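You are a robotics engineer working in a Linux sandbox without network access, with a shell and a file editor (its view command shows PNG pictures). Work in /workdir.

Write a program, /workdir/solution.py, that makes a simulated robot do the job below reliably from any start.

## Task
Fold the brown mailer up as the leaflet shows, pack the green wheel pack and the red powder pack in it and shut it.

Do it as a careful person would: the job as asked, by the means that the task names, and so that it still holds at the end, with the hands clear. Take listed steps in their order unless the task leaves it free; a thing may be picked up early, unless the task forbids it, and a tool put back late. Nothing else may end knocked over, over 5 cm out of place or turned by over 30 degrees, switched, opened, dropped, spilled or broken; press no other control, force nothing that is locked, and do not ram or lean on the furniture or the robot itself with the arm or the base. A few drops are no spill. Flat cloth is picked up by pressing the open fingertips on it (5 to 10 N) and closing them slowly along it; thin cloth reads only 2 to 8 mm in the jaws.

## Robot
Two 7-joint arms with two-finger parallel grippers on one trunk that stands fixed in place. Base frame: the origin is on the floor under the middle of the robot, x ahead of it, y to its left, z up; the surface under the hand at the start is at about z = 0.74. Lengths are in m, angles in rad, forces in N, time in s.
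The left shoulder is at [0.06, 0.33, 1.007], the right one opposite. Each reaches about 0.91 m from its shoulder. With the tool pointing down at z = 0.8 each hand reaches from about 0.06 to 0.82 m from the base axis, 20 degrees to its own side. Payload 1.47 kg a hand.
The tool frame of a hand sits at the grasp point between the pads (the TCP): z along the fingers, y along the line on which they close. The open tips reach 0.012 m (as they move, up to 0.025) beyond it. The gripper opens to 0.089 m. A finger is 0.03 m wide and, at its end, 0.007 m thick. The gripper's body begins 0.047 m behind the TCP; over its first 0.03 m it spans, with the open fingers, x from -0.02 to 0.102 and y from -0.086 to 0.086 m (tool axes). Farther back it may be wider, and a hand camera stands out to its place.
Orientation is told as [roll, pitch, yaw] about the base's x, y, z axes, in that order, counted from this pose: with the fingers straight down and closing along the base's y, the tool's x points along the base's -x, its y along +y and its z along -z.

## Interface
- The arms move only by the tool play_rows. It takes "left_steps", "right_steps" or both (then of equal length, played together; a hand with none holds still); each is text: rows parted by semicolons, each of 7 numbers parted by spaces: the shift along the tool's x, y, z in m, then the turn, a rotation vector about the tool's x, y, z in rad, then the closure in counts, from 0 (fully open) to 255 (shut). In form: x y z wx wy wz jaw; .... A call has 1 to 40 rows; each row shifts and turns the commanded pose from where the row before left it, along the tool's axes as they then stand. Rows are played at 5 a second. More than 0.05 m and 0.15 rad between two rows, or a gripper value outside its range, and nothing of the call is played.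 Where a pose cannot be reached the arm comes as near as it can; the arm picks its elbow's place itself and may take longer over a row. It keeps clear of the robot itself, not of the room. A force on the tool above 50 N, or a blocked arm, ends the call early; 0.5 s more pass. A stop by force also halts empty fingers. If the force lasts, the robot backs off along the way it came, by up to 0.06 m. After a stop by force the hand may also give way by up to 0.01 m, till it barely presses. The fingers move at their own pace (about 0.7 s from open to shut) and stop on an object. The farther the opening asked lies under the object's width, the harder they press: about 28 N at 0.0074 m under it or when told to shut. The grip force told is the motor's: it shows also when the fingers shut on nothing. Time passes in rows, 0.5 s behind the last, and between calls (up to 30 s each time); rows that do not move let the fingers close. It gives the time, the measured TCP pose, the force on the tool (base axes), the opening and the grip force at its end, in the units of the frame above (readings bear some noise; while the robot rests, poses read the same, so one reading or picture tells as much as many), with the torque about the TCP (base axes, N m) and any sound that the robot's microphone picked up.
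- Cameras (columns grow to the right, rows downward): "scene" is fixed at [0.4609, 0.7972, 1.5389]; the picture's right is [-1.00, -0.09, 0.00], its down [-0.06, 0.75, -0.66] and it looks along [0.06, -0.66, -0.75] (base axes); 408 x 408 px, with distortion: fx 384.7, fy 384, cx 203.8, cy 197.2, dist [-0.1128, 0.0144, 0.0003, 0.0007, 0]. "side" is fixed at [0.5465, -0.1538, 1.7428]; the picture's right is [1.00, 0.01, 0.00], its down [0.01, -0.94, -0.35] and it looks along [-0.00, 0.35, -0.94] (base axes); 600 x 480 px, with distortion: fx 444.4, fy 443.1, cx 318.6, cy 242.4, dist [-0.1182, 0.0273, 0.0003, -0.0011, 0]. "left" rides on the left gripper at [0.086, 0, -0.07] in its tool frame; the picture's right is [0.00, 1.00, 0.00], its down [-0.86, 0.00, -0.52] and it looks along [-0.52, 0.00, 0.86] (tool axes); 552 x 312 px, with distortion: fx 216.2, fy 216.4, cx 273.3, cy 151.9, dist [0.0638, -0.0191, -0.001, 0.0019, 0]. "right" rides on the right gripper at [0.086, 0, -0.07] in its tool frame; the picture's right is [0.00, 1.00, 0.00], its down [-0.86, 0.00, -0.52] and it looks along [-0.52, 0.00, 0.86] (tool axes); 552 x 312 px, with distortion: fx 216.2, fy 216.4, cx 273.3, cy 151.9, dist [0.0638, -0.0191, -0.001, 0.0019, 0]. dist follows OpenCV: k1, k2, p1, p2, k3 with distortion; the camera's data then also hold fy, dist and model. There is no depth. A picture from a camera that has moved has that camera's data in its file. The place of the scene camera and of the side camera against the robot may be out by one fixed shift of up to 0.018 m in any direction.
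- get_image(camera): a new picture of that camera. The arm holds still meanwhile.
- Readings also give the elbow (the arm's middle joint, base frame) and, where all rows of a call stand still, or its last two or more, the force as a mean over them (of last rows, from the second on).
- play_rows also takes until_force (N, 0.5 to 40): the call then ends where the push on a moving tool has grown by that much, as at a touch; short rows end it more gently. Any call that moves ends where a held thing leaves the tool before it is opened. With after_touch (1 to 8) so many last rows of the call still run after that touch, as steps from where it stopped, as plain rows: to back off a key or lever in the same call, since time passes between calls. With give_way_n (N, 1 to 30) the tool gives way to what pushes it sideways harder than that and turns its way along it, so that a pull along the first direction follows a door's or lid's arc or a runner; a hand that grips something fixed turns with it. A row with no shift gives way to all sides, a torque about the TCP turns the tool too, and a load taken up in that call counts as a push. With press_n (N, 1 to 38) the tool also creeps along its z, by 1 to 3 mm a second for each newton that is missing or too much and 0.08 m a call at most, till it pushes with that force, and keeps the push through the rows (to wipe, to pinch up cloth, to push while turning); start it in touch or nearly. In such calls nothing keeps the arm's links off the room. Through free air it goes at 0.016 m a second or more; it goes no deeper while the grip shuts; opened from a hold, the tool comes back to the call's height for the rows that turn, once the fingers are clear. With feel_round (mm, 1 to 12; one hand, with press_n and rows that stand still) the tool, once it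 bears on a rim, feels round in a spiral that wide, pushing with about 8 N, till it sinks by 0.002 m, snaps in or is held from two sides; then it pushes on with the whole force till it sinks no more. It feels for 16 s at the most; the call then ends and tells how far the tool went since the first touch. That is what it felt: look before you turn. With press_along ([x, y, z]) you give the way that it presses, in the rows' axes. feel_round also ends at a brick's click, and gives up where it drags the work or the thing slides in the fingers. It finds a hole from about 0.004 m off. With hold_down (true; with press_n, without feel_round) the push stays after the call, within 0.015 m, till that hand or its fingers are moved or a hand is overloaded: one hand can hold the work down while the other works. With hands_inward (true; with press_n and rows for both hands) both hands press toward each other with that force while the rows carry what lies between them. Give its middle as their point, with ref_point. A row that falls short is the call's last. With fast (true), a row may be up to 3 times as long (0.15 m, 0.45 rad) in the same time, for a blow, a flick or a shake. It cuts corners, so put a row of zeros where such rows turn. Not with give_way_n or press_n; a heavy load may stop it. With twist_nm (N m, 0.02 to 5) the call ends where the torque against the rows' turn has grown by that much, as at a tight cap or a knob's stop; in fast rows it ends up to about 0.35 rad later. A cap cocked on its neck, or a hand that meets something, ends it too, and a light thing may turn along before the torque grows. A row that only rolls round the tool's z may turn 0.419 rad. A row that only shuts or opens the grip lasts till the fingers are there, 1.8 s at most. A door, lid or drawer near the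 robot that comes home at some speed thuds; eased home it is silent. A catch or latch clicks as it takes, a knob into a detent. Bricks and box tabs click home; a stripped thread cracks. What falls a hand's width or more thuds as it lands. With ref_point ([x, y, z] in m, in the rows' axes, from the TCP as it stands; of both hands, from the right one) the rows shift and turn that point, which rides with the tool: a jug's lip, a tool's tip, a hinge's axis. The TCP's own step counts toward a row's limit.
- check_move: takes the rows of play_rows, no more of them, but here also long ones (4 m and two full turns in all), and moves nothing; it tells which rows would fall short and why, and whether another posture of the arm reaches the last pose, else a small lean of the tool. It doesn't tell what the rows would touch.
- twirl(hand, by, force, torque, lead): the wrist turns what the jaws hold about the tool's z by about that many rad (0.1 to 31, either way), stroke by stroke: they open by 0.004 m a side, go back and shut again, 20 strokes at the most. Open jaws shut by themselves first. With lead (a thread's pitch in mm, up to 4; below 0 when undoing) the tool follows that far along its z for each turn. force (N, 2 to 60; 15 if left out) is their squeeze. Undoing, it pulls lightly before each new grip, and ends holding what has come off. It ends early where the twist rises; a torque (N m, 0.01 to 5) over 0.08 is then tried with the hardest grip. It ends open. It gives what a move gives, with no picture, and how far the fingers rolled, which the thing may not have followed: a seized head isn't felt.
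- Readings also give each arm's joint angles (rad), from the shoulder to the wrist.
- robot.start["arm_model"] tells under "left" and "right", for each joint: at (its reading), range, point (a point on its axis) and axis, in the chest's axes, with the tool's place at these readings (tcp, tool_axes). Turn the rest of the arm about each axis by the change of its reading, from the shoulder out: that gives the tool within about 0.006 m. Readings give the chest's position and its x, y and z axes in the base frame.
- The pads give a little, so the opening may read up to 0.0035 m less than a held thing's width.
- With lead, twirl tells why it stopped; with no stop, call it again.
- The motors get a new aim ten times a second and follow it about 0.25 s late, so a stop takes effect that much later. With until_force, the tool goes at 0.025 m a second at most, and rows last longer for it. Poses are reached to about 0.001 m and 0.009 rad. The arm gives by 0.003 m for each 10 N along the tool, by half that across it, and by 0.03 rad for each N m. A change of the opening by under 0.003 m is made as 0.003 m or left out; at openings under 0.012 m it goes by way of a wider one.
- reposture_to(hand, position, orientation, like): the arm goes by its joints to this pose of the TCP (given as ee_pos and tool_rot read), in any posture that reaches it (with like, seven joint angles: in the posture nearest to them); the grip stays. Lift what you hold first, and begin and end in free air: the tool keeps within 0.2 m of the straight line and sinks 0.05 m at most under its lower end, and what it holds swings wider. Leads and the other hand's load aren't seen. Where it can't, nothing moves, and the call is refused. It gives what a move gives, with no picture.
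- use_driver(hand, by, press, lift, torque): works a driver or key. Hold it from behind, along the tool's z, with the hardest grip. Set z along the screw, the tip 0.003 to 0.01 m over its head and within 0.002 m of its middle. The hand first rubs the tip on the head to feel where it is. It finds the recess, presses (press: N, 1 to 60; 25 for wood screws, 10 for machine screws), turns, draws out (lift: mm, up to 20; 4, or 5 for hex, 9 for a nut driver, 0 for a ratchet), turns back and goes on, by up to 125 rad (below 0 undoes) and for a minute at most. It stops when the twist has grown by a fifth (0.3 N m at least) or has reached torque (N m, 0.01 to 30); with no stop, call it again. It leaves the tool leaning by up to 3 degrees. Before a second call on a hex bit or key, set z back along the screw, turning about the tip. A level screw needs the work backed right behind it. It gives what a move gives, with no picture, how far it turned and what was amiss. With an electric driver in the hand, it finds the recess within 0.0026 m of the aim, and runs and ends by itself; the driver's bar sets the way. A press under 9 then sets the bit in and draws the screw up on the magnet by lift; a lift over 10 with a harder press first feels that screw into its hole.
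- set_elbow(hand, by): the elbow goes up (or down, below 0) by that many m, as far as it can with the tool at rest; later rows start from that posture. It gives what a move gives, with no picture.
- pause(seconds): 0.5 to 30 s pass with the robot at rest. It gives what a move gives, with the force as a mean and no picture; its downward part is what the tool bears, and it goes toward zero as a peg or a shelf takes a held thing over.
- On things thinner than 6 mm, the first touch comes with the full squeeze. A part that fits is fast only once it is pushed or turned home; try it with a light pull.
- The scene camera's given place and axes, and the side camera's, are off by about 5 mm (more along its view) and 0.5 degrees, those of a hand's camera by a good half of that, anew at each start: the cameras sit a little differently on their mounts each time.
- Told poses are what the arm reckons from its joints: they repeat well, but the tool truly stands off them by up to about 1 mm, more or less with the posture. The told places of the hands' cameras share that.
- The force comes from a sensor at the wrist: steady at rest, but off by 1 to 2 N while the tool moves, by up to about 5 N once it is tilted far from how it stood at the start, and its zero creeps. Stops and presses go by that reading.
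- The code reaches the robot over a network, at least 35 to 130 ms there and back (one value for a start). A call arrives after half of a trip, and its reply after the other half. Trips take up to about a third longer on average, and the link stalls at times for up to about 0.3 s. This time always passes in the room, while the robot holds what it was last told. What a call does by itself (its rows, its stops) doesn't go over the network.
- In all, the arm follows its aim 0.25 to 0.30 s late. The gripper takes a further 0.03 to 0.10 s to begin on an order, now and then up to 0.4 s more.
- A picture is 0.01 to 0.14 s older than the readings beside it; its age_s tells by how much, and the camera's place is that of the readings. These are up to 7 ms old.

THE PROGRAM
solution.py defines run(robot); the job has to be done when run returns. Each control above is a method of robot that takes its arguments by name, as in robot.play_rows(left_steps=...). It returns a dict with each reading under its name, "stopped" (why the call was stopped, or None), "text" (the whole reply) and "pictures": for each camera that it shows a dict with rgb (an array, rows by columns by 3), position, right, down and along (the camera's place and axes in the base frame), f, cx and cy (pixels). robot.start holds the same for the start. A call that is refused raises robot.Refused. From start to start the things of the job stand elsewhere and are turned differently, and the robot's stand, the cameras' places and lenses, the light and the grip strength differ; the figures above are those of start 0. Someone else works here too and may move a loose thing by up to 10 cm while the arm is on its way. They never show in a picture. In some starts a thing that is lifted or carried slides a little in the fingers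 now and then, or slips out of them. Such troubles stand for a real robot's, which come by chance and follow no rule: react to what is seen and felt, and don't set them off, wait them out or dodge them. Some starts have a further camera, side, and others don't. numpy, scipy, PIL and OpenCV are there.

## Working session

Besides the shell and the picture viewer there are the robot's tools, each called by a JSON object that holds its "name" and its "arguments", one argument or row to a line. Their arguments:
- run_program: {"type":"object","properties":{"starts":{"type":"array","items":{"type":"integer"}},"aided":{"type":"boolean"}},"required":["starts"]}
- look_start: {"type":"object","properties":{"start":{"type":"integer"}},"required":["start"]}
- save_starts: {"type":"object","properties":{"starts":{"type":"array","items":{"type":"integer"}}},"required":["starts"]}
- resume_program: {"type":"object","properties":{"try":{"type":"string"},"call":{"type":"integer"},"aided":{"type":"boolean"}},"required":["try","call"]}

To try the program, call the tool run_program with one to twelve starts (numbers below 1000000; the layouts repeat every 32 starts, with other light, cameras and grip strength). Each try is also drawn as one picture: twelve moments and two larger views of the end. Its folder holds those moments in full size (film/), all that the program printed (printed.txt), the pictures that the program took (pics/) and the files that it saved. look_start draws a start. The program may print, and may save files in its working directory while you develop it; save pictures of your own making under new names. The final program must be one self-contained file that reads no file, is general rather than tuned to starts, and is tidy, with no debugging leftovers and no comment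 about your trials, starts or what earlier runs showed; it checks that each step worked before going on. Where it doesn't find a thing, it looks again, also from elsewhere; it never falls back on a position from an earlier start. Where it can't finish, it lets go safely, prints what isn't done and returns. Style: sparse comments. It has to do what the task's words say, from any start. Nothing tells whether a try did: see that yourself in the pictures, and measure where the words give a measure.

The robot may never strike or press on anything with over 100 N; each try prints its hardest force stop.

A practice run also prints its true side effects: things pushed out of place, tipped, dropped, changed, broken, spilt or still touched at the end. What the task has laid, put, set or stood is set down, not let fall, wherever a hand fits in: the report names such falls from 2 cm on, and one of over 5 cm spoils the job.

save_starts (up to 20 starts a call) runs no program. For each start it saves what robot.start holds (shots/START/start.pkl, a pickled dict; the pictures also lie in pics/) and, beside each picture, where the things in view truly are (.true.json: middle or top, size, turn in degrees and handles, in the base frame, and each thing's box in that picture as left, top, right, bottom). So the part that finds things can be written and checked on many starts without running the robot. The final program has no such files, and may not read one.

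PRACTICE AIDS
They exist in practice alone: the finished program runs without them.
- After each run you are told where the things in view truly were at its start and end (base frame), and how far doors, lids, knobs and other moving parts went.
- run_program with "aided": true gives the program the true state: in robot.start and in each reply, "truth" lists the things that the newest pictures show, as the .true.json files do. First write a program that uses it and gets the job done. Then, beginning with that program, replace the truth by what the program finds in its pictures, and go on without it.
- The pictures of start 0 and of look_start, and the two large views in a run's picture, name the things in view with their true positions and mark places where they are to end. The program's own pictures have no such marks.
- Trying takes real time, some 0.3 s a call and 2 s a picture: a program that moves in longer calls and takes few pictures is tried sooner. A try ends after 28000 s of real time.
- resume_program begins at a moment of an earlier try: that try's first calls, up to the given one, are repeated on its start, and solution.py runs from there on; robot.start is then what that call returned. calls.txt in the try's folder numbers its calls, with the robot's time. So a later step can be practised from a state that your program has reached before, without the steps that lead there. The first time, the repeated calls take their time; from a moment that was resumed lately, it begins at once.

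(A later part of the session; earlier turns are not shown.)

{"name": "run_program", "arguments": {
  "starts": [81,89,90,91,92,93,94,95,96,97,98,99]
}}

```text
start 81: the program ran to its end; ended at 844 s after 361 calls; force stops 0; side effects: none; picture: runs/088_start81/film.png
truly, at the start (base frame, m): brown mailer middle [0.545, 0.072, 0.741], turned -84.0 degrees; green wheel pack middle [0.649, 0.382, 0.75], turned 95.0 degrees; brown mailer inside top [0.549, 0.073, 0.743], turned -84.0 degrees; red powder pack middle [0.618, -0.227, 0.749], turned -120.0 degrees; brown mailer left front ear middle [0.452, 0.167, 0.741], turned to -0.0 degrees (shut 90.0, open 0.0); brown mailer left inner wall middle [0.528, 0.255, 0.741], turned to 0.0 degrees (shut 90.0, open 0.0); brown mailer left wall top middle [0.531, 0.221, 0.741], turned to 0.0 degrees (shut 90.0, open 0.0); brown mailer right front ear middle [0.472, -0.039, 0.741], turned to -0.0 degrees (shut 90.0, open 0.0); brown mailer left outer wall middle [0.534, 0.187, 0.741], turned to -0.0 degrees (shut 90.0, open 0.0); brown mailer front wall middle [0.461, 0.064, 0.741], turned to 0.0 degrees (shut 90.0, open 0.0); brown mailer right wall top middle [0.56, -0.077, 0.741], turned to 0.0 degrees (shut 90.0, open 0.0); brown mailer right inner wall middle [0.563, -0.111, 0.741], turned to 0.0 degrees (shut 90.0, open 0.0); brown mailer right outer wall middle [0.557, -0.042, 0.741], turned to -0.0 degrees (shut 90.0, open 0.0); brown mailer left back ear middle [0.619, 0.184, 0.741], turned to 0.0 degrees (shut 90.0, open 0.0); brown mailer back wall middle [0.631, 0.081, 0.741], turned to -0.0 degrees (shut 90.0, open 0.0); brown mailer right back ear middle [0.639, -0.023, 0.741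], turned to 0.0 degrees (shut 90.0, open 0.0)
truly, at the end (base frame, m): brown mailer middle [0.574, 0.002, 0.741], turned -90.0 degrees; green wheel pack middle [0.575, 0.034, 0.753], turned -177.0 degrees; brown mailer inside top [0.578, 0.002, 0.743], turned -90.0 degrees; red powder pack middle [0.574, -0.034, 0.752], turned 176.0 degrees; brown mailer right wall top middle [0.573, -0.078, 0.805], turned to 82.8 degrees (shut 90.0, open 0.0); brown mailer left wall top middle [0.574, 0.082, 0.805], turned to 86.8 degrees (shut 90.0, open 0.0); brown mailer right lid wing middle [0.575, -0.069, 0.78], turned to 93.3 degrees (shut 90.0, open 0.0); brown mailer right outer wall middle [0.573, -0.082, 0.773], turned to 89.6 degrees (shut 90.0, open 0.0); brown mailer right inner wall middle [0.573, -0.075, 0.774], turned to 96.5 degrees (shut 90.0, open 0.0); brown mailer right front ear middle [0.543, -0.078, 0.772], turned to 89.5 degrees (shut 90.0, open 0.0); brown mailer left lid wing middle [0.576, 0.073, 0.78], turned to 91.9 degrees (shut 90.0, open 0.0); brown mailer left outer wall middle [0.574, 0.085, 0.773], turned to 89.6 degrees (shut 90.0, open 0.0); brown mailer left inner wall middle [0.574, 0.078, 0.774], turned to 92.5 degrees (shut 90.0, open 0.0); brown mailer left front ear middle [0.544, 0.082, 0.772], turned to 89.5 degrees (shut 90.0, open 0.0); brown mailer right back ear middle [0.603, -0.079, 0.771], turned to 89.5 degrees (shut 90.0, open 0.0); brown mailer left back ear middle [0.604, 0.082, 0.771], turned to 89.5 degrees (shut 90.0, open 0.0)
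truly, parts that move: brown mailer left front ear turns from 90 (shut) to 0 (open) degrees: -0 at the start, -0.1 to 143.7 on the way, 89.5 at the end; brown mailer left inner wall turns from 90 (shut) to 0 (open) degrees: 0 at the start, 0 to 109.5 on the way, 92.5 at the end; brown mailer left wall top turns from 90 (shut) to 0 (open) degrees: 0 at the start, -0.5 to 87.3 on the way, 86.8 at the end; brown mailer right front ear turns from 90 (shut) to 0 (open) degrees: -0 at the start, -0 to 144.6 on the way, 89.5 at the end; brown mailer left outer wall turns from 90 (shut) to 0 (open) degrees: -0 at the start, -0 to 90.4 on the way, 89.6 at the end; brown mailer front wall turns from 90 (shut) to 0 (open) degrees: 0 at the start, -0.1 to 133.2 on the way, 89.9 at the end; brown mailer right wall top turns from 90 (shut) to 0 (open) degrees: 0 at the start, 0 to 82.8 on the way, 82.8 at the end; brown mailer right inner wall turns from 90 (shut) to 0 (open) degrees: 0 at the start, 0 to 106.4 on the way, 96.5 at the end
The mailer is folded, packed and shut.

start 89: the program ran to its end; ended at 851 s after 370 calls; force stops 0; side effects: none; picture: runs/088_start89/film.png
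truly, at the start (base frame, m): brown mailer middle [0.547, -0.02, 0.741], turned -143.0 degrees; green wheel pack middle [0.638, 0.235, 0.75], turned -166.0 degrees; brown mailer inside top [0.549, -0.023, 0.743], turned -143.0 degrees; red powder pack middle [0.585, -0.353, 0.749], turned 137.0 degrees; brown mailer right lid wing middle [0.572, -0.213, 0.741], turned to 0.0 degrees (shut 90.0, open 0.0); brown mailer tuck flap middle [0.696, -0.22, 0.741], turned to -0.0 degrees (shut 90.0, open 0.0); brown mailer front wall middle [0.496, 0.048, 0.741], turned to 0.0 degrees (shut 90.0, open 0.0); brown mailer lid middle [0.648, -0.156, 0.741], turned to -0.0 degrees (shut 90.0, open 0.0); brown mailer right back ear middle [0.514, -0.149, 0.741], turned to 0.0 degrees (shut 90.0, open 0.0); brown mailer left front ear middle [0.58, 0.11, 0.741], turned to -0.0 degrees (shut 90.0, open 0.0); brown mailer right front ear middle [0.413, -0.014, 0.741], turned to -0.0 degrees (shut 90.0, open 0.0); brown mailer back wall middle [0.598, -0.089, 0.741], turned to -0.0 degrees (shut 90.0, open 0.0); brown mailer left outer wall middle [0.639, 0.049, 0.741], turned to -0.0 degrees (shut 90.0, open 0.0); brown mailer right wall top middle [0.426, -0.109, 0.741], turned to 0.0 degrees (shut 90.0, open 0.0); brown mailer right inner wall middle [0.399, -0.13, 0.741], turned to 0.0 degrees (shut 90.0, open 0.0); brown mailer right outer wall middle [0.454, -0.089, 0.741], turned to -0.0 degrees (shut 90.0, open 0.0)
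truly, at the end (base frame, m): brown mailer middle [0.577, 0.0, 0.741], turned -91.0 degrees; green wheel pack middle [0.578, 0.032, 0.753], turned -176.0 degrees; brown mailer inside top [0.581, 0.0, 0.743], turned -91.0 degrees; red powder pack middle [0.579, -0.036, 0.752], turned 176.0 degrees; brown mailer right wall top middle [0.576, -0.08, 0.805], turned to 83.4 degrees (shut 90.0, open 0.0); brown mailer left wall top middle [0.578, 0.08, 0.805], turned to 86.1 degrees (shut 90.0, open 0.0); brown mailer right lid wing middle [0.577, -0.071, 0.78], turned to 93.0 degrees (shut 90.0, open 0.0); brown mailer right outer wall middle [0.576, -0.084, 0.773], turned to 89.6 degrees (shut 90.0, open 0.0); brown mailer right inner wall middle [0.576, -0.076, 0.774], turned to 95.9 degrees (shut 90.0, open 0.0); brown mailer right front ear middle [0.545, -0.08, 0.772], turned to 89.5 degrees (shut 90.0, open 0.0); brown mailer left lid wing middle [0.579, 0.071, 0.78], turned to 92.7 degrees (shut 90.0, open 0.0); brown mailer left outer wall middle [0.578, 0.084, 0.773], turned to 89.6 degrees (shut 90.0, open 0.0); brown mailer left inner wall middle [0.578, 0.076, 0.774], turned to 93.3 degrees (shut 90.0, open 0.0); brown mailer left front ear middle [0.548, 0.081, 0.772], turned to 89.5 degrees (shut 90.0, open 0.0); brown mailer right back ear middle [0.605, -0.081, 0.771], turned to 89.5 degrees (shut 90.0, open 0.0); brown mailer left back ear middle [0.608, 0.08, 0.771], turned to 89.5 degrees (shut 90.0, open 0.0)
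truly, parts that move: brown mailer right lid wing turns from 90 (shut) to 0 (open) degrees: 0 at the start, -0.3 to 156.9 on the way, 93 at the end; brown mailer tuck flap turns from 90 (shut) to 0 (open) degrees: -0 at the start, -0 to 126.2 on the way, 88.4 at the end; brown mailer front wall turns from 90 (shut) to 0 (open) degrees: 0 at the start, 0 to 133 on the way, 89.8 at the end; brown mailer lid turns from 90 (shut) to 0 (open) degrees: -0 at the start, -3.7 to 91.2 on the way, 91.2 at the end; brown mailer right back ear turns from 90 (shut) to 0 (open) degrees: 0 at the start, -1.7 to 145.2 on the way, 89.5 at the end; brown mailer left front ear turns from 90 (shut) to 0 (open) degrees: -0 at the start, -0 to 141.7 on the way, 89.5 at the end; brown mailer right front ear turns from 90 (shut) to 0 (open) degrees: -0 at the start, -0 to 143.2 on the way, 89.5 at the end; brown mailer back wall turns from 90 (shut) to 0 (open) degrees: -0 at the start, -0 to 91 on the way, 90.6 at the end
The mailer is folded, packed and shut.

start 90: the program ran to its end; ended at 883 s after 379 calls; force stops 0; side effects: none; picture: runs/088_start90/film.png
truly, at the start (base frame, m): brown mailer middle [0.573, 0.153, 0.741], turned -66.0 degrees; green wheel pack middle [0.605, 0.449, 0.75], turned -123.0 degrees; brown mailer inside top [0.577, 0.154, 0.743], turned -66.0 degrees; red powder pack middle [0.643, -0.176, 0.749], turned -131.0 degrees; brown mailer right front ear middle [0.539, 0.024, 0.741], turned to -0.0 degrees (shut 90.0, open 0.0); brown mailer front wall middle [0.495, 0.118, 0.741], turned to 0.0 degrees (shut 90.0, open 0.0); brown mailer right wall top middle [0.635, 0.016, 0.741], turned to 0.0 degrees (shut 90.0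, open 0.0); brown mailer right outer wall middle [0.62, 0.048, 0.741], turned to -0.0 degrees (shut 90.0, open 0.0); brown mailer right inner wall middle [0.649, -0.015, 0.741], turned to 0.0 degrees (shut 90.0, open 0.0); brown mailer left front ear middle [0.454, 0.213, 0.741], turned to -0.0 degrees (shut 90.0, open 0.0); brown mailer right back ear middle [0.692, 0.093, 0.741], turned to 0.0 degrees (shut 90.0, open 0.0); brown mailer left inner wall middle [0.497, 0.321, 0.741], turned to 0.0 degrees (shut 90.0, open 0.0); brown mailer left wall top middle [0.512, 0.289, 0.741], turned to 0.0 degrees (shut 90.0, open 0.0); brown mailer left outer wall middle [0.526, 0.258, 0.741], turned to -0.0 degrees (shut 90.0, open 0.0); brown mailer back wall middle [0.651, 0.188, 0.741], turned to -0.0 degrees (shut 90.0, open 0.0); brown mailer left back ear middle [0.607, 0.282, 0.741], turned to 0.0 degrees (shut 90.0, open 0.0)
truly, at the end (base frame, m): brown mailer middle [0.574, 0.001, 0.741], turned -90.0 degrees; green wheel pack middle [0.574, 0.034, 0.753], turned -176.0 degrees; brown mailer inside top [0.578, 0.001, 0.743], turned -90.0 degrees; red powder pack middle [0.575, -0.035, 0.752], turned 177.0 degrees; brown mailer right wall top middle [0.574, -0.079, 0.805], turned to 83.0 degrees (shut 90.0, open 0.0); brown mailer left wall top middle [0.574, 0.081, 0.805], turned to 86.5 degrees (shut 90.0, open 0.0); brown mailer right lid wing middle [0.575, -0.07, 0.78], turned to 93.2 degrees (shut 90.0, open 0.0); brown mailer right outer wall middle [0.574, -0.082, 0.773], turned to 89.6 degrees (shut 90.0, open 0.0); brown mailer left lid wing middle [0.576, 0.072, 0.78], turned to 92.1 degrees (shut 90.0, open 0.0); brown mailer right inner wall middle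 [0.574, -0.075, 0.774], turned to 96.3 degrees (shut 90.0, open 0.0); brown mailer right front ear middle [0.544, -0.079, 0.772], turned to 89.5 degrees (shut 90.0, open 0.0); brown mailer left outer wall middle [0.574, 0.085, 0.773], turned to 89.6 degrees (shut 90.0, open 0.0); brown mailer left inner wall middle [0.574, 0.078, 0.774], turned to 92.8 degrees (shut 90.0, open 0.0); brown mailer left front ear middle [0.544, 0.081, 0.772], turned to 89.5 degrees (shut 90.0, open 0.0); brown mailer right back ear middle [0.604, -0.079, 0.771], turned to 89.5 degrees (shut 90.0, open 0.0); brown mailer left back ear middle [0.604, 0.081, 0.771], turned to 89.5 degrees (shut 90.0, open 0.0)
truly, parts that move: brown mailer right front ear turns from 90 (shut) to 0 (open) degrees: -0 at the start, -0.1 to 144.7 on the way, 89.5 at the end; brown mailer front wall turns from 90 (shut) to 0 (open) degrees: 0 at the start, 0 to 134.2 on the way, 89.8 at the end; brown mailer right wall top turns from 90 (shut) to 0 (open) degrees: 0 at the start, 0 to 83 on the way, 83 at the end; brown mailer right outer wall turns from 90 (shut) to 0 (open) degrees: -0 at the start, -0 to 90.4 on the way, 89.6 at the end; brown mailer right inner wall turns from 90 (shut) to 0 (open) degrees: 0 at the start, 0 to 109.4 on the way, 96.3 at the end; brown mailer left front ear turns from 90 (shut) to 0 (open) degrees: -0 at the start, -0.1 to 143.6 on the way, 89.5 at the end; brown mailer right back ear turns from 90 (shut) to 0 (open) degrees: 0 at the start, -1.3 to 143.3 on the way, 89.5 at the end; brown mailer left inner wall turns from 90 (shut) to 0 (open) degrees: 0 at the start, 0 to 109.4 on the way, 92.8 at the end
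The mailer is folded, packed and shut.

start 91: the program ran to its end; ended at 901 s after 410 calls; force stops 0; side effects: none; picture: runs/088_start91/film.png
truly, at the start (base frame, m): brown mailer middle [0.511, 0.114, 0.741], turned -74.0 degrees; green wheel pack middle [0.531, 0.383, 0.75], turned 80.0 degrees; brown mailer inside top [0.515, 0.115, 0.743], turned -74.0 degrees; red powder pack middle [0.541, -0.198, 0.749], turned 153.0 degrees; brown mailer right front ear middle [0.46, -0.009, 0.741], turned to -0.0 degrees (shut 90.0, open 0.0); brown mailer right inner wall middle [0.563, -0.063, 0.741], turned to 0.0 degrees (shut 90.0, open 0.0); brown mailer right wall top middle [0.553, -0.03, 0.741], turned to 0.0 degrees (shut 90.0, open 0.0); brown mailer right outer wall middle [0.544, 0.004, 0.741], turned to -0.0 degrees (shut 90.0, open 0.0); brown mailer front wall middle [0.43, 0.09, 0.741], turned to 0.0 degrees (shut 90.0, open 0.0); brown mailer left front ear middle [0.402, 0.19, 0.741], turned to -0.0 degrees (shut 90.0, open 0.0); brown mailer left inner wall middle [0.46, 0.291, 0.741], turned to 0.0 degrees (shut 90.0, open 0.0); brown mailer left wall top middle [0.469, 0.258, 0.741], turned to 0.0 degrees (shut 90.0, open 0.0); brown mailer left outer wall middle [0.479, 0.224, 0.741], turned to -0.0 degrees (shut 90.0, open 0.0); brown mailer right back ear middle [0.621, 0.038, 0.741], turned to 0.0 degrees (shut 90.0, open 0.0); brown mailer left back ear middle [0.563, 0.237, 0.741], turned to 0.0 degrees (shut 90.0, open 0.0); brown mailer back wall middle [0.594, 0.138, 0.741], turned to -0.0 degrees (shut 90.0, open 0.0)
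truly, at the end (base frame, m): brown mailer middle [0.578, 0.003, 0.741], turned -92.0 degrees; green wheel pack middle [0.582, 0.035, 0.753], turned 2.0 degrees; brown mailer inside top [0.582, 0.003, 0.743], turned -92.0 degrees; red powder pack middle [0.579, -0.034, 0.752], turned 174.0 degrees; brown mailer right wall top middle [0.575, -0.077, 0.805], turned to 81.3 degrees (shut 90.0, open 0.0); brown mailer left wall top middle [0.581, 0.083, 0.805], turned to 81.7 degrees (shut 90.0, open 0.0); brown mailer right lid wing middle [0.576, -0.069, 0.78], turned to 91.2 degrees (shut 90.0, open 0.0); brown mailer left lid wing middle [0.582, 0.073, 0.78], turned to 94.0 degrees (shut 90.0, open 0.0); brown mailer right outer wall middle [0.575, -0.081, 0.773], turned to 89.6 degrees (shut 90.0, open 0.0); brown mailer right inner wall middle [0.575, -0.074, 0.775], turned to 98.0 degrees (shut 90.0, open 0.0); brown mailer left outer wall middle [0.581, 0.086, 0.773], turned to 89.6 degrees (shut 90.0, open 0.0); brown mailer right front ear middle [0.544, -0.076, 0.772], turned to 89.5 degrees (shut 90.0, open 0.0); brown mailer left inner wall middle [0.581, 0.079, 0.775], turned to 97.6 degrees (shut 90.0, open 0.0); brown mailer left front ear middle [0.551, 0.084, 0.772], turned to 89.5 degrees (shut 90.0, open 0.0); brown mailer right back ear middle [0.604, -0.079, 0.771], turned to 89.5 degrees (shut 90.0, open 0.0); brown mailer left back ear middle [0.611, 0.082, 0.771], turned to 89.5 degrees (shut 90.0, open 0.0)
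truly, parts that move: brown mailer right front ear turns from 90 (shut) to 0 (open) degrees: -0 at the start, -0 to 142.7 on the way, 89.5 at the end; brown mailer right inner wall turns from 90 (shut) to 0 (open) degrees: 0 at the start, 0 to 109.3 on the way, 98 at the end; brown mailer right wall top turns from 90 (shut) to 0 (open) degrees: 0 at the start, 0 to 81.3 on the way, 81.3 at the end; brown mailer right outer wall turns from 90 (shut) to 0 (open) degrees: -0 at the start, -0 to 90.4 on the way, 89.6 at the end; brown mailer front wall turns from 90 (shut) to 0 (open) degrees: 0 at the start, 0 to 131.4 on the way, 89.7 at the end; brown mailer left front ear turns from 90 (shut) to 0 (open) degrees: -0 at the start, -0.1 to 142.7 on the way, 89.5 at the end; brown mailer left inner wall turns from 90 (shut) to 0 (open) degrees: 0 at the start, 0 to 109.9 on the way, 97.6 at the end; brown mailer left wall top turns from 90 (shut) to 0 (open) degrees: 0 at the start, -0.5 to 81.7 on the way, 81.7 at the end
Could not raise the right side: the right outer stands at 1 degrees.
The mailer is folded, packed and shut.

start 92: the program ran to its end; ended at 850 s after 372 calls; force stops 0; side effects: none; picture: runs/088_start92/film.png
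truly, at the start (base frame, m): brown mailer middle [0.57, 0.095, 0.741], turned -135.0 degrees; green wheel pack middle [0.531, 0.38, 0.75], turned -175.0 degrees; brown mailer inside top [0.572, 0.092, 0.743], turned -135.0 degrees; red powder pack middle [0.57, -0.219, 0.749], turned 43.0 degrees; brown mailer right inner wall middle [0.439, -0.035, 0.741], turned to 0.0 degrees (shut 90.0, open 0.0); brown mailer right wall top middle [0.464, -0.011, 0.741], turned to 0.0 degrees (shut 90.0, open 0.0); brown mailer right back ear middle [0.556, -0.038, 0.741], turned to 0.0 degrees (shut 90.0, open 0.0); brown mailer right outer wall middle [0.488, 0.014, 0.741], turned to -0.0 degrees (shut 90.0, open 0.0); brown mailer right lid wing middle [0.622, -0.092, 0.741], turned to 0.0 degrees (shut 90.0, open 0.0); brown mailer right front ear middle [0.437, 0.081, 0.741], turned to -0.0 degrees (shut 90.0, open 0.0); brown mailer front wall middle [0.509, 0.155, 0.741], turned to 0.0 degrees (shut 90.0, open 0.0); brown mailer back wall middle [0.63, 0.034, 0.741], turned to -0.0 degrees (shut 90.0, open 0.0); brown mailer left front ear middle [0.584, 0.228, 0.741], turned to -0.0 degrees (shut 90.0, open 0.0); brown mailer lid middle [0.689, -0.025, 0.741], turned to -0.0 degrees (shut 90.0, open 0.0); brown mailer tuck flap middle [0.746, -0.082, 0.741], turned to -0.0 degrees (shut 90.0, open 0.0); brown mailer left outer wall middle [0.651, 0.176, 0.741], turned to -0.0 degrees (shut 90.0, open 0.0)
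truly, at the end (base frame, m): brown mailer middle [0.575, 0.0, 0.741], turned -90.0 degrees; green wheel pack middle [0.575, 0.033, 0.753], turned 4.0 degrees; brown mailer inside top [0.579, 0.0, 0.743], turned -90.0 degrees; red powder pack middle [0.576, -0.036, 0.752], turned -2.0 degrees; brown mailer right wall top middle [0.575, -0.08, 0.805], turned to 83.8 degrees (shut 90.0, open 0.0); brown mailer left wall top middle [0.576, 0.08, 0.805], turned to 82.8 degrees (shut 90.0, open 0.0); brown mailer right lid wing middle [0.577, -0.07, 0.781], turned to 93.3 degrees (shut 90.0, open 0.0); brown mailer right outer wall middle [0.575, -0.083, 0.773], turned to 89.6 degrees (shut 90.0, open 0.0); brown mailer right inner wall middle [0.575, -0.076, 0.774], turned to 95.5 degrees (shut 90.0, open 0.0); brown mailer left lid wing middle [0.577, 0.071, 0.781], turned to 92.1 degrees (shut 90.0, open 0.0); brown mailer right front ear middle [0.545, -0.08, 0.772], turned to 89.5 degrees (shut 90.0, open 0.0); brown mailer left outer wall middle [0.576, 0.084, 0.773], turned to 89.6 degrees (shut 90.0, open 0.0); brown mailer left inner wall middle [0.576, 0.077, 0.774], turned to 96.5 degrees (shut 90.0, open 0.0); brown mailer left front ear middle [0.546, 0.08, 0.772], turned to 89.5 degrees (shut 90.0, open 0.0); brown mailer right back ear middle [0.605, -0.08, 0.772], turned to 89.5 degrees (shut 90.0, open 0.0); brown mailer left back ear middle [0.606, 0.08, 0.772], turned to 89.5 degrees (shut 90.0, open 0.0)
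truly, parts that move: brown mailer right inner wall turns from 90 (shut) to 0 (open) degrees: 0 at the start, 0 to 108.4 on the way, 95.5 at the end; brown mailer right wall top turns from 90 (shut) to 0 (open) degrees: 0 at the start, 0 to 83.9 on the way, 83.8 at the end; brown mailer right back ear turns from 90 (shut) to 0 (open) degrees: 0 at the start, -1.4 to 144.7 on the way, 89.5 at the end; brown mailer right outer wall turns from 90 (shut) to 0 (open) degrees: -0 at the start, -0 to 90.4 on the way, 89.6 at the end; brown mailer right lid wing turns from 90 (shut) to 0 (open) degrees: 0 at the start, -0.7 to 156.7 on the way, 93.3 at the end; brown mailer right front ear turns from 90 (shut) to 0 (open) degrees: -0 at the start, -0 to 144.9 on the way, 89.5 at the end; brown mailer front wall turns from 90 (shut) to 0 (open) degrees: 0 at the start, 0 to 132.7 on the way, 90.2 at the end; brown mailer back wall turns from 90 (shut) to 0 (open) degrees: -0 at the start, -0 to 91 on the way, 90.1 at the end
The mailer is folded, packed and shut.

start 93: the program ran to its end; ended at 851 s after 373 calls; force stops 0; side effects: none; picture: runs/088_start93/film.png
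truly, at the start (base frame, m): brown mailer middle [0.564, 0.039, 0.741], turned -65.0 degrees; green wheel pack middle [0.551, 0.345, 0.75], turned -154.0 degrees; brown mailer inside top [0.568, 0.041, 0.743], turned -65.0 degrees; red powder pack middle [0.538, -0.259, 0.749], turned -57.0 degrees; brown mailer left inner wall middle [0.488, 0.206, 0.741], turned to 0.0 degrees (shut 90.0, open 0.0); brown mailer left wall top middle [0.502, 0.175, 0.741], turned to 0.0 degrees (shut 90.0, open 0.0); brown mailer right front ear middle [0.531, -0.09, 0.741], turned to -0.0 degrees (shut 90.0, open 0.0); brown mailer left outer wall middle [0.517, 0.144, 0.741], turned to -0.0 degrees (shut 90.0, open 0.0); brown mailer front wall middle [0.487, 0.004, 0.741], turned to 0.0 degrees (shut 90.0, open 0.0); brown mailer left front ear middle [0.445, 0.098, 0.741], turned to -0.0 degrees (shut 90.0, open 0.0); brown mailer left back ear middle [0.598, 0.168, 0.741], turned to 0.0 degrees (shut 90.0, open 0.0); brown mailer right outer wall middle [0.612, -0.065, 0.741], turned to -0.0 degrees (shut 90.0, open 0.0); brown mailer right wall top middle [0.627, -0.097, 0.741], turned to 0.0 degrees (shut 90.0, open 0.0); brown mailer right inner wall middle [0.641, -0.128, 0.741], turned to 0.0 degrees (shut 90.0, open 0.0); brown mailer left lid wing middle [0.679, 0.196, 0.741], turned to 0.0 degrees (shut 90.0, open 0.0); brown mailer right back ear middle [0.684, -0.02, 0.741], turned to 0.0 degrees (shut 90.0, open 0.0)
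truly, at the end (base frame, m): brown mailer middle [0.575, 0.0, 0.741], turned -90.0 degrees; green wheel pack middle [0.575, 0.033, 0.753], turned -177.0 degrees; brown mailer inside top [0.579, 0.0, 0.743], turned -90.0 degrees; red powder pack middle [0.575, -0.035, 0.752], turned 176.0 degrees; brown mailer right wall top middle [0.574, -0.08, 0.805], turned to 84.7 degrees (shut 90.0, open 0.0); brown mailer left wall top middle [0.575, 0.081, 0.805], turned to 84.2 degrees (shut 90.0, open 0.0); brown mailer right lid wing middle [0.576, -0.071, 0.779], turned to 92.6 degrees (shut 90.0, open 0.0); brown mailer right outer wall middle [0.574, -0.083, 0.773], turned to 89.6 degrees (shut 90.0, open 0.0); brown mailer right inner wall middle [0.574, -0.076, 0.774], turned to 94.6 degrees (shut 90.0, open 0.0); brown mailer right front ear middle [0.544, -0.08, 0.772], turned to 89.5 degrees (shut 90.0, open 0.0); brown mailer left lid wing middle [0.576, 0.071, 0.779], turned to 92.7 degrees (shut 90.0, open 0.0); brown mailer left outer wall middle [0.575, 0.084, 0.773], turned to 89.6 degrees (shut 90.0, open 0.0); brown mailer left inner wall middle [0.575, 0.077, 0.774], turned to 95.1 degrees (shut 90.0, open 0.0); brown mailer left front ear middle [0.544, 0.08, 0.772], turned to 89.5 degrees (shut 90.0, open 0.0); brown mailer right back ear middle [0.604, -0.08, 0.771], turned to 89.5 degrees (shut 90.0, open 0.0); brown mailer left back ear middle [0.604, 0.08, 0.771], turned to 89.5 degrees (shut 90.0, open 0.0)
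truly, parts that move: brown mailer left inner wall turns from 90 (shut) to 0 (open) degrees: 0 at the start, 0 to 109.3 on the way, 95.1 at the end; brown mailer left wall top turns from 90 (shut) to 0 (open) degrees: 0 at the start, -0.5 to 85.2 on the way, 84.2 at the end; brown mailer right front ear turns from 90 (shut) to 0 (open) degrees: -0 at the start, -0.1 to 144.4 on the way, 89.5 at the end; brown mailer left outer wall turns from 90 (shut) to 0 (open) degrees: -0 at the start, -0 to 90.4 on the way, 89.6 at the end; brown mailer front wall turns from 90 (shut) to 0 (open) degrees: 0 at the start, 0 to 133.1 on the way, 89.8 at the end; brown mailer left front ear turns from 90 (shut) to 0 (open) degrees: -0 at the start, -0 to 143.1 on the way, 89.5 at the end; brown mailer left back ear turns from 90 (shut) to 0 (open) degrees: 0 at the start, -1.4 to 141.4 on the way, 89.5 at the end; brown mailer right outer wall turns from 90 (shut) to 0 (open) degrees: -0 at the start, -0 to 90.4 on the way, 89.6 at the end
The mailer is folded, packed and shut.

start 94: the program ran to its end; ended at 898 s after 386 calls; force stops 0; side effects: none; picture: runs/088_start94/film.png
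truly, at the start (base frame, m): brown mailer middle [0.536, 0.056, 0.741], turned -76.0 degrees; green wheel pack middle [0.553, 0.337, 0.75], turned 19.0 degrees; brown mailer inside top [0.54, 0.057, 0.743], turned -76.0 degrees; red powder pack middle [0.559, -0.287, 0.749], turned 112.0 degrees; brown mailer left inner wall middle [0.49, 0.235, 0.741], turned to 0.0 degrees (shut 90.0, open 0.0); brown mailer left wall top middle [0.499, 0.202, 0.741], turned to 0.0 degrees (shut 90.0, open 0.0); brown mailer left outer wall middle [0.507, 0.168, 0.741], turned to -0.0 degrees (shut 90.0, open 0.0); brown mailer right front ear middle [0.48, -0.065, 0.741], turned to -0.0 degrees (shut 90.0, open 0.0); brown mailer left front ear middle [0.429, 0.136, 0.741], turned to -0.0 degrees (shut 90.0, open 0.0); brown mailer left back ear middle [0.592, 0.178, 0.741], turned to 0.0 degrees (shut 90.0, open 0.0); brown mailer right inner wall middle [0.582, -0.122, 0.741], turned to 0.0 degrees (shut 90.0, open 0.0); brown mailer right wall top middle [0.573, -0.089, 0.741], turned to 0.0 degrees (shut 90.0, open 0.0); brown mailer right outer wall middle [0.565, -0.055, 0.741], turned to -0.0 degrees (shut 90.0, open 0.0); brown mailer front wall middle [0.453, 0.035, 0.741], turned to 0.0 degrees (shut 90.0, open 0.0); brown mailer left lid wing middle [0.676, 0.191, 0.741], turned to 0.0 degrees (shut 90.0, open 0.0); brown mailer back wall middle [0.619, 0.078, 0.741], turned to -0.0 degrees (shut 90.0, open 0.0)
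truly, at the end (base frame, m): brown mailer middle [0.574, -0.001, 0.741], turned -90.0 degrees; green wheel pack middle [0.576, 0.033, 0.753], turned 4.0 degrees; brown mailer inside top [0.578, -0.001, 0.743], turned -90.0 degrees; red powder pack middle [0.573, -0.036, 0.752], turned -5.0 degrees; brown mailer right wall top middle [0.573, -0.081, 0.805], turned to 83.8 degrees (shut 90.0, open 0.0); brown mailer left wall top middle [0.574, 0.08, 0.805], turned to 84.3 degrees (shut 90.0, open 0.0); brown mailer right lid wing middle [0.575, -0.072, 0.78], turned to 90.4 degrees (shut 90.0, open 0.0); brown mailer right outer wall middle [0.573, -0.084, 0.773], turned to 89.6 degrees (shut 90.0, open 0.0); brown mailer right inner wall middle [0.573, -0.077, 0.774], turned to 95.5 degrees (shut 90.0, open 0.0); brown mailer right front ear middle [0.543, -0.08, 0.772], turned to 89.5 degrees (shut 90.0, open 0.0); brown mailer left lid wing middle [0.575, 0.07, 0.78], turned to 92.7 degrees (shut 90.0, open 0.0); brown mailer left outer wall middle [0.574, 0.083, 0.773], turned to 89.6 degrees (shut 90.0, open 0.0); brown mailer left inner wall middle [0.574, 0.076, 0.774], turned to 95.0 degrees (shut 90.0, open 0.0); brown mailer left front ear middle [0.544, 0.08, 0.772], turned to 89.5 degrees (shut 90.0, open 0.0); brown mailer right back ear middle [0.603, -0.081, 0.771], turned to 89.5 degrees (shut 90.0, open 0.0); brown mailer left back ear middle [0.604, 0.079, 0.771], turned to 89.5 degrees (shut 90.0, open 0.0)
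truly, parts that move: brown mailer left inner wall turns from 90 (shut) to 0 (open) degrees: 0 at the start, 0 to 109.1 on the way, 95 at the end; brown mailer left wall top turns from 90 (shut) to 0 (open) degrees: 0 at the start, -0.5 to 84.3 on the way, 84.3 at the end; brown mailer left outer wall turns from 90 (shut) to 0 (open) degrees: -0 at the start, -0 to 90.4 on the way, 89.6 at the end; brown mailer right front ear turns from 90 (shut) to 0 (open) degrees: -0 at the start, -0 to 144.1 on the way, 89.5 at the end; brown mailer left front ear turns from 90 (shut) to 0 (open) degrees: -0 at the start, -0 to 142.2 on the way, 89.5 at the end; brown mailer left back ear turns from 90 (shut) to 0 (open) degrees: 0 at the start, -0.4 to 141.2 on the way, 89.5 at the end; brown mailer right inner wall turns from 90 (shut) to 0 (open) degrees: 0 at the start, 0 to 109.3 on the way, 95.5 at the end; brown mailer right wall top turns from 90 (shut) to 0 (open) degrees: 0 at the start, 0 to 83.8 on the way, 83.8 at the end
The mailer is folded, packed and shut.

start 95: the program ran to its end; ended at 884 s after 399 calls; force stops 0; side effects: none; picture: runs/088_start95/film.png
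truly, at the start (base frame, m): brown mailer middle [0.56, -0.093, 0.741], turned -3.0 degrees; green wheel pack middle [0.633, 0.271, 0.75], turned 178.0 degrees; brown mailer inside top [0.561, -0.089, 0.743], turned -3.0 degrees; red powder pack middle [0.583, -0.343, 0.749], turned 45.0 degrees; brown mailer left front ear middle [0.453, -0.172, 0.741], turned to -0.0 degrees (shut 90.0, open 0.0); brown mailer front wall middle [0.557, -0.178, 0.741], turned to 0.0 degrees (shut 90.0, open 0.0); brown mailer left outer wall middle [0.446, -0.087, 0.741], turned to -0.0 degrees (shut 90.0, open 0.0); brown mailer left wall top middle [0.411, -0.086, 0.741], turned to -0.0 degrees (shut 90.0, open 0.0); brown mailer left inner wall middle [0.377, -0.084, 0.741], turned to -0.0 degrees (shut 90.0, open 0.0); brown mailer right front ear middle [0.66, -0.181, 0.741], turned to -0.0 degrees (shut 90.0, open 0.0); brown mailer left lid wing middle [0.473, 0.081, 0.741], turned to 0.0 degrees (shut 90.0, open 0.0); brown mailer left back ear middle [0.461, -0.004, 0.741], turned to 0.0 degrees (shut 90.0, open 0.0); brown mailer right outer wall middle [0.675, -0.098, 0.741], turned to -0.0 degrees (shut 90.0, open 0.0); brown mailer lid middle [0.568, 0.077, 0.741], turned to -0.0 degrees (shut 90.0, open 0.0); brown mailer tuck flap middle [0.572, 0.157, 0.741], turned to -0.0 degrees (shut 90.0, open 0.0); brown mailer back wall middle [0.564, -0.007, 0.741], turned to -0.0 degrees (shut 90.0, open 0.0)
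truly, at the end (base frame, m): brown mailer middle [0.575, 0.001, 0.741], turned -91.0 degrees; green wheel pack middle [0.576, 0.034, 0.753], turned -177.0 degrees; brown mailer inside top [0.579, 0.001, 0.743], turned -91.0 degrees; red powder pack middle [0.575, -0.035, 0.752], turned 176.0 degrees; brown mailer right wall top middle [0.574, -0.079, 0.805], turned to 83.8 degrees (shut 90.0, open 0.0); brown mailer left wall top middle [0.576, 0.082, 0.805], turned to 85.1 degrees (shut 90.0, open 0.0); brown mailer right lid wing middle [0.576, -0.069, 0.779], turned to 93.2 degrees (shut 90.0, open 0.0); brown mailer right outer wall middle [0.574, -0.082, 0.773], turned to 89.6 degrees (shut 90.0, open 0.0); brown mailer left lid wing middle [0.577, 0.072, 0.779], turned to 92.9 degrees (shut 90.0, open 0.0); brown mailer right inner wall middle [0.574, -0.075, 0.774], turned to 95.5 degrees (shut 90.0, open 0.0); brown mailer right front ear middle [0.544, -0.078, 0.772], turned to 89.5 degrees (shut 90.0, open 0.0); brown mailer left outer wall middle [0.576, 0.085, 0.773], turned to 89.6 degrees (shut 90.0, open 0.0); brown mailer left inner wall middle [0.576, 0.078, 0.774], turned to 94.2 degrees (shut 90.0, open 0.0); brown mailer left front ear middle [0.545, 0.082, 0.772], turned to 89.5 degrees (shut 90.0, open 0.0); brown mailer right back ear middle [0.604, -0.079, 0.771], turned to 89.5 degrees (shut 90.0, open 0.0); brown mailer left back ear middle [0.605, 0.081, 0.771], turned to 89.5 degrees (shut 90.0, open 0.0)
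truly, parts that move: brown mailer left front ear turns from 90 (shut) to 0 (open) degrees: -0 at the start, -0 to 141.8 on the way, 89.5 at the end; brown mailer front wall turns from 90 (shut) to 0 (open) degrees: 0 at the start, 0 to 134.1 on the way, 89.7 at the end; brown mailer left outer wall turns from 90 (shut) to 0 (open) degrees: -0 at the start, -0 to 90.4 on the way, 89.6 at the end; brown mailer left wall top turns from 90 (shut) to 0 (open) degrees: -0 at the start, -0.5 to 85.2 on the way, 85.1 at the end; brown mailer left inner wall turns from 90 (shut) to 0 (open) degrees: -0 at the start, -0 to 109.2 on the way, 94.2 at the end; brown mailer right front ear turns from 90 (shut) to 0 (open) degrees: -0 at the start, -0.1 to 143.1 on the way, 89.5 at the end; brown mailer left lid wing turns from 90 (shut) to 0 (open) degrees: 0 at the start, 0 to 155.8 on the way, 92.9 at the end; brown mailer left back ear turns from 90 (shut) to 0 (open) degrees: 0 at the start, -1.8 to 142.2 on the way, 89.5 at the end
Could not pack the red powder pack: the arm was stopped (stopped (right hand): the held thing left the tool; the commanded pose is now the measured one).
The mailer is folded, packed and shut.

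start 96: the program ran to its end; ended at 837 s after 372 calls; force stops 0; side effects: none; picture: runs/088_start96/film.png
truly, at the start (base frame, m): brown mailer middle [0.514, 0.22, 0.741], turned -53.0 degrees; green wheel pack middle [0.508, 0.493, 0.75], turned 175.0 degrees; brown mailer inside top [0.517, 0.222, 0.743], turned -53.0 degrees; red powder pack middle [0.479, -0.151, 0.749], turned -91.0 degrees; brown mailer left inner wall middle [0.404, 0.367, 0.741], turned to 0.0 degrees (shut 90.0, open 0.0); brown mailer left wall top middle [0.425, 0.34, 0.741], turned to 0.0 degrees (shut 90.0, open 0.0); brown mailer left outer wall middle [0.445, 0.312, 0.741], turned to -0.0 degrees (shut 90.0, open 0.0); brown mailer left front ear middle [0.384, 0.253, 0.741], turned to -0.0 degrees (shut 90.0, open 0.0); brown mailer right front ear middle [0.508, 0.086, 0.741], turned to -0.0 degrees (shut 90.0, open 0.0); brown mailer left back ear middle [0.52, 0.353, 0.741], turned to 0.0 degrees (shut 90.0, open 0.0); brown mailer front wall middle [0.445, 0.169, 0.741], turned to 0.0 degrees (shut 90.0, open 0.0); brown mailer right wall top middle [0.603, 0.099, 0.741], turned to 0.0 degrees (shut 90.0, open 0.0); brown mailer right outer wall middle [0.582, 0.127, 0.741], turned to -0.0 degrees (shut 90.0, open 0.0); brown mailer right inner wall middle [0.624, 0.072, 0.741], turned to 0.0 degrees (shut 90.0, open 0.0); brown mailer left lid wing middle [0.593, 0.397, 0.741], turned to 0.0 degrees (shut 90.0, open 0.0); brown mailer back wall middle [0.583, 0.271, 0.741], turned to -0.0 degrees (shut 90.0, open 0.0)
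truly, at the end (base frame, m): brown mailer middle [0.573, 0.002, 0.741], turned -90.0 degrees; green wheel pack middle [0.575, 0.035, 0.753], turned -175.0 degrees; red powder pack middle [0.573, -0.034, 0.752], turned 176.0 degrees; brown mailer right wall top middle [0.573, -0.078, 0.805], turned to 84.1 degrees (shut 90.0, open 0.0); brown mailer left wall top middle [0.573, 0.083, 0.805], turned to 81.2 degrees (shut 90.0, open 0.0); brown mailer right lid wing middle [0.575, -0.069, 0.78], turned to 91.9 degrees (shut 90.0, open 0.0); brown mailer right outer wall middle [0.573, -0.081, 0.773], turned to 89.6 degrees (shut 90.0, open 0.0); brown mailer left lid wing middle [0.575, 0.074, 0.78], turned to 91.3 degrees (shut 90.0, open 0.0); brown mailer right inner wall middle [0.573, -0.074, 0.774], turned to 95.2 degrees (shut 90.0, open 0.0); brown mailer left outer wall middle [0.573, 0.086, 0.773], turned to 89.6 degrees (shut 90.0, open 0.0); brown mailer left inner wall middle [0.573, 0.079, 0.775], turned to 98.1 degrees (shut 90.0, open 0.0); brown mailer left front ear middle [0.543, 0.082, 0.772], turned to 89.5 degrees (shut 90.0, open 0.0); brown mailer right back ear middle [0.603, -0.078, 0.772], turned to 89.5 degrees (shut 90.0, open 0.0); brown mailer left back ear middle [0.603, 0.083, 0.772], turned to 89.5 degrees (shut 90.0, open 0.0); brown mailer lid middle [0.574, 0.002, 0.803], turned to 91.5 degrees (shut 90.0, open 0.0); brown mailer tuck flap middle [0.522, 0.002, 0.774], turned to 88.1 degrees (shut 90.0, open 0.0)
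truly, parts that move: brown mailer left inner wall turns from 90 (shut) to 0 (open) degrees: 0 at the start, 0 to 107.4 on the way, 98.1 at the end; brown mailer left wall top turns from 90 (shut) to 0 (open) degrees: 0 at the start, -0.5 to 81.2 on the way, 81.2 at the end; brown mailer left outer wall turns from 90 (shut) to 0 (open) degrees: -0 at the start, -0 to 90.4 on the way, 89.6 at the end; brown mailer left front ear turns from 90 (shut) to 0 (open) degrees: -0 at the start, -0 to 143.2 on the way, 89.5 at the end; brown mailer right front ear turns from 90 (shut) to 0 (open) degrees: -0 at the start, -0 to 145.1 on the way, 89.5 at the end; brown mailer left back ear turns from 90 (shut) to 0 (open) degrees: 0 at the start, -1.4 to 140.4 on the way, 89.5 at the end; brown mailer front wall turns from 90 (shut) to 0 (open) degrees: 0 at the start, 0 to 131.9 on the way, 90.2 at the end; brown mailer right wall top turns from 90 (shut) to 0 (open) degrees: 0 at the start, 0 to 84.1 on the way, 84.1 at the end
The mailer is folded, packed and shut.

start 97: the program ran to its end; ended at 898 s after 397 calls; force stops 0; side effects: none; picture: runs/088_start97/film.png
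truly, at the start (base frame, m): brown mailer middle [0.631, 0.02, 0.741], turned 40.0 degrees; green wheel pack middle [0.588, 0.316, 0.75], turned 48.0 degrees; brown mailer inside top [0.628, 0.023, 0.743], turned 40.0 degrees; red powder pack middle [0.618, -0.249, 0.749], turned -30.0 degrees; brown mailer tuck flap middle [0.469, 0.211, 0.741], turned to -0.0 degrees (shut 90.0, open 0.0); brown mailer left inner wall middle [0.49, -0.099, 0.741], turned to 0.0 degrees (shut 90.0, open 0.0); brown mailer left lid wing middle [0.448, 0.088, 0.741], turned to 0.0 degrees (shut 90.0, open 0.0); brown mailer lid middle [0.521, 0.15, 0.741], turned to -0.0 degrees (shut 90.0, open 0.0); brown mailer left wall top middle [0.516, -0.076, 0.741], turned to 0.0 degrees (shut 90.0, open 0.0); brown mailer left outer wall middle [0.543, -0.054, 0.741], turned to -0.0 degrees (shut 90.0, open 0.0); brown mailer left back ear middle [0.497, 0.018, 0.741], turned to 0.0 degrees (shut 90.0, open 0.0); brown mailer back wall middle [0.575, 0.086, 0.741], turned to -0.0 degrees (shut 90.0, open 0.0); brown mailer right lid wing middle [0.594, 0.211, 0.741], turned to 0.0 degrees (shut 90.0, open 0.0); brown mailer left front ear middle [0.606, -0.111, 0.741], turned to -0.0 degrees (shut 90.0, open 0.0); brown mailer right back ear middle [0.655, 0.152, 0.741], turned to 0.0 degrees (shut 90.0, open 0.0); brown mailer front wall middle [0.686, -0.045, 0.741], turned to 0.0 degrees (shut 90.0, open 0.0)
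truly, at the end (base frame, m): brown mailer middle [0.574, -0.001, 0.741], turned -92.0 degrees; green wheel pack middle [0.578, 0.03, 0.753], turned 1.0 degrees; brown mailer inside top [0.578, -0.001, 0.743], turned -92.0 degrees; red powder pack middle [0.575, -0.038, 0.752], turned -5.0 degrees; brown mailer right wall top middle [0.572, -0.081, 0.805], turned to 83.9 degrees (shut 90.0, open 0.0); brown mailer left wall top middle [0.576, 0.079, 0.805], turned to 83.5 degrees (shut 90.0, open 0.0); brown mailer right lid wing middle [0.574, -0.073, 0.78], turned to 91.9 degrees (shut 90.0, open 0.0); brown mailer left lid wing middle [0.578, 0.069, 0.78], turned to 94.1 degrees (shut 90.0, open 0.0); brown mailer right outer wall middle [0.571, -0.085, 0.773], turned to 89.6 degrees (shut 90.0, open 0.0); brown mailer right inner wall middle [0.572, -0.078, 0.774], turned to 95.4 degrees (shut 90.0, open 0.0); brown mailer right front ear middle [0.541, -0.081, 0.772], turned to 89.5 degrees (shut 90.0, open 0.0); brown mailer left outer wall middle [0.576, 0.082, 0.773], turned to 89.6 degrees (shut 90.0, open 0.0); brown mailer left inner wall middle [0.576, 0.075, 0.774], turned to 95.8 degrees (shut 90.0, open 0.0); brown mailer left front ear middle [0.546, 0.08, 0.772], turned to 89.5 degrees (shut 90.0, open 0.0); brown mailer right back ear middle [0.602, -0.082, 0.772], turned to 89.5 degrees (shut 90.0, open 0.0); brown mailer left back ear middle [0.606, 0.078, 0.772], turned to 89.5 degrees (shut 90.0, open 0.0)
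truly, parts that move: brown mailer tuck flap turns from 90 (shut) to 0 (open) degrees: -0 at the start, -0 to 124.7 on the way, 88.1 at the end; brown mailer left inner wall turns from 90 (shut) to 0 (open) degrees: 0 at the start, 0 to 109.3 on the way, 95.8 at the end; brown mailer left lid wing turns from 90 (shut) to 0 (open) degrees: 0 at the start, 0 to 157.8 on the way, 94.1 at the end; brown mailer lid turns from 90 (shut) to 0 (open) degrees: -0 at the start, -3.5 to 91.5 on the way, 91.4 at the end; brown mailer left wall top turns from 90 (shut) to 0 (open) degrees: 0 at the start, -0.5 to 83.6 on the way, 83.5 at the end; brown mailer left outer wall turns from 90 (shut) to 0 (open) degrees: -0 at the start, -0 to 90.4 on the way, 89.6 at the end; brown mailer left back ear turns from 90 (shut) to 0 (open) degrees: 0 at the start, -1.4 to 144.2 on the way, 89.5 at the end; brown mailer back wall turns from 90 (shut) to 0 (open) degrees: -0 at the start, -0 to 91 on the way, 90.2 at the end
The mailer is folded, packed and shut.

start 98: the program ran to its end; ended at 887 s after 389 calls; force stops 0; side effects: none; picture: runs/088_start98/film.png
truly, at the start (base frame, m): brown mailer middle [0.525, 0.081, 0.741], turned 49.0 degrees; green wheel pack middle [0.592, 0.399, 0.75], turned -137.0 degrees; brown mailer inside top [0.522, 0.084, 0.743], turned 49.0 degrees; red powder pack middle [0.566, -0.211, 0.749], turned -56.0 degrees; brown mailer left inner wall middle [0.404, -0.058, 0.741], turned to 0.0 degrees (shut 90.0, open 0.0); brown mailer left wall top middle [0.426, -0.032, 0.741], turned to 0.0 degrees (shut 90.0, open 0.0); brown mailer left front ear middle [0.52, -0.053, 0.741], turned to -0.0 degrees (shut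 90.0, open 0.0); brown mailer left outer wall middle [0.449, -0.006, 0.741], turned to -0.0 degrees (shut 90.0, open 0.0); brown mailer left back ear middle [0.393, 0.058, 0.741], turned to 0.0 degrees (shut 90.0, open 0.0); brown mailer front wall middle [0.589, 0.025, 0.741], turned to 0.0 degrees (shut 90.0, open 0.0); brown mailer tuck flap middle [0.337, 0.245, 0.741], turned to -0.0 degrees (shut 90.0, open 0.0); brown mailer lid middle [0.397, 0.193, 0.741], turned to -0.0 degrees (shut 90.0, open 0.0); brown mailer right lid wing middle [0.46, 0.264, 0.741], turned to 0.0 degrees (shut 90.0, open 0.0); brown mailer back wall middle [0.461, 0.137, 0.741], turned to -0.0 degrees (shut 90.0, open 0.0); brown mailer left lid wing middle [0.335, 0.121, 0.741], turned to 0.0 degrees (shut 90.0, open 0.0); brown mailer right back ear middle [0.53, 0.214, 0.741], turned to 0.0 degrees (shut 90.0, open 0.0)
truly, at the end (base frame, m): brown mailer middle [0.574, 0.0, 0.741], turned -90.0 degrees; green wheel pack middle [0.576, 0.033, 0.753], turned -176.0 degrees; brown mailer inside top [0.578, 0.0, 0.743], turned -90.0 degrees; red powder pack middle [0.575, -0.035, 0.752], turned 177.0 degrees; brown mailer right wall top middle [0.574, -0.08, 0.805], turned to 83.6 degrees (shut 90.0, open 0.0); brown mailer left wall top middle [0.574, 0.08, 0.805], turned to 80.0 degrees (shut 90.0, open 0.0); brown mailer right lid wing middle [0.576, -0.071, 0.78], turned to 92.6 degrees (shut 90.0, open 0.0); brown mailer right outer wall middle [0.574, -0.083, 0.773], turned to 89.6 degrees (shut 90.0, open 0.0); brown mailer right inner wall middle [0.574, -0.076, 0.774], turned to 95.7 degrees (shut 90.0, open 0.0); brown mailer right front ear middle [0.544, -0.08, 0.772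], turned to 89.5 degrees (shut 90.0, open 0.0); brown mailer left lid wing middle [0.576, 0.071, 0.78], turned to 92.6 degrees (shut 90.0, open 0.0); brown mailer left outer wall middle [0.574, 0.084, 0.773], turned to 89.6 degrees (shut 90.0, open 0.0); brown mailer left inner wall middle [0.574, 0.077, 0.775], turned to 99.2 degrees (shut 90.0, open 0.0); brown mailer left front ear middle [0.544, 0.08, 0.772], turned to 89.5 degrees (shut 90.0, open 0.0); brown mailer left back ear middle [0.604, 0.08, 0.771], turned to 89.5 degrees (shut 90.0, open 0.0); brown mailer lid middle [0.575, 0.0, 0.803], turned to 91.4 degrees (shut 90.0, open 0.0)
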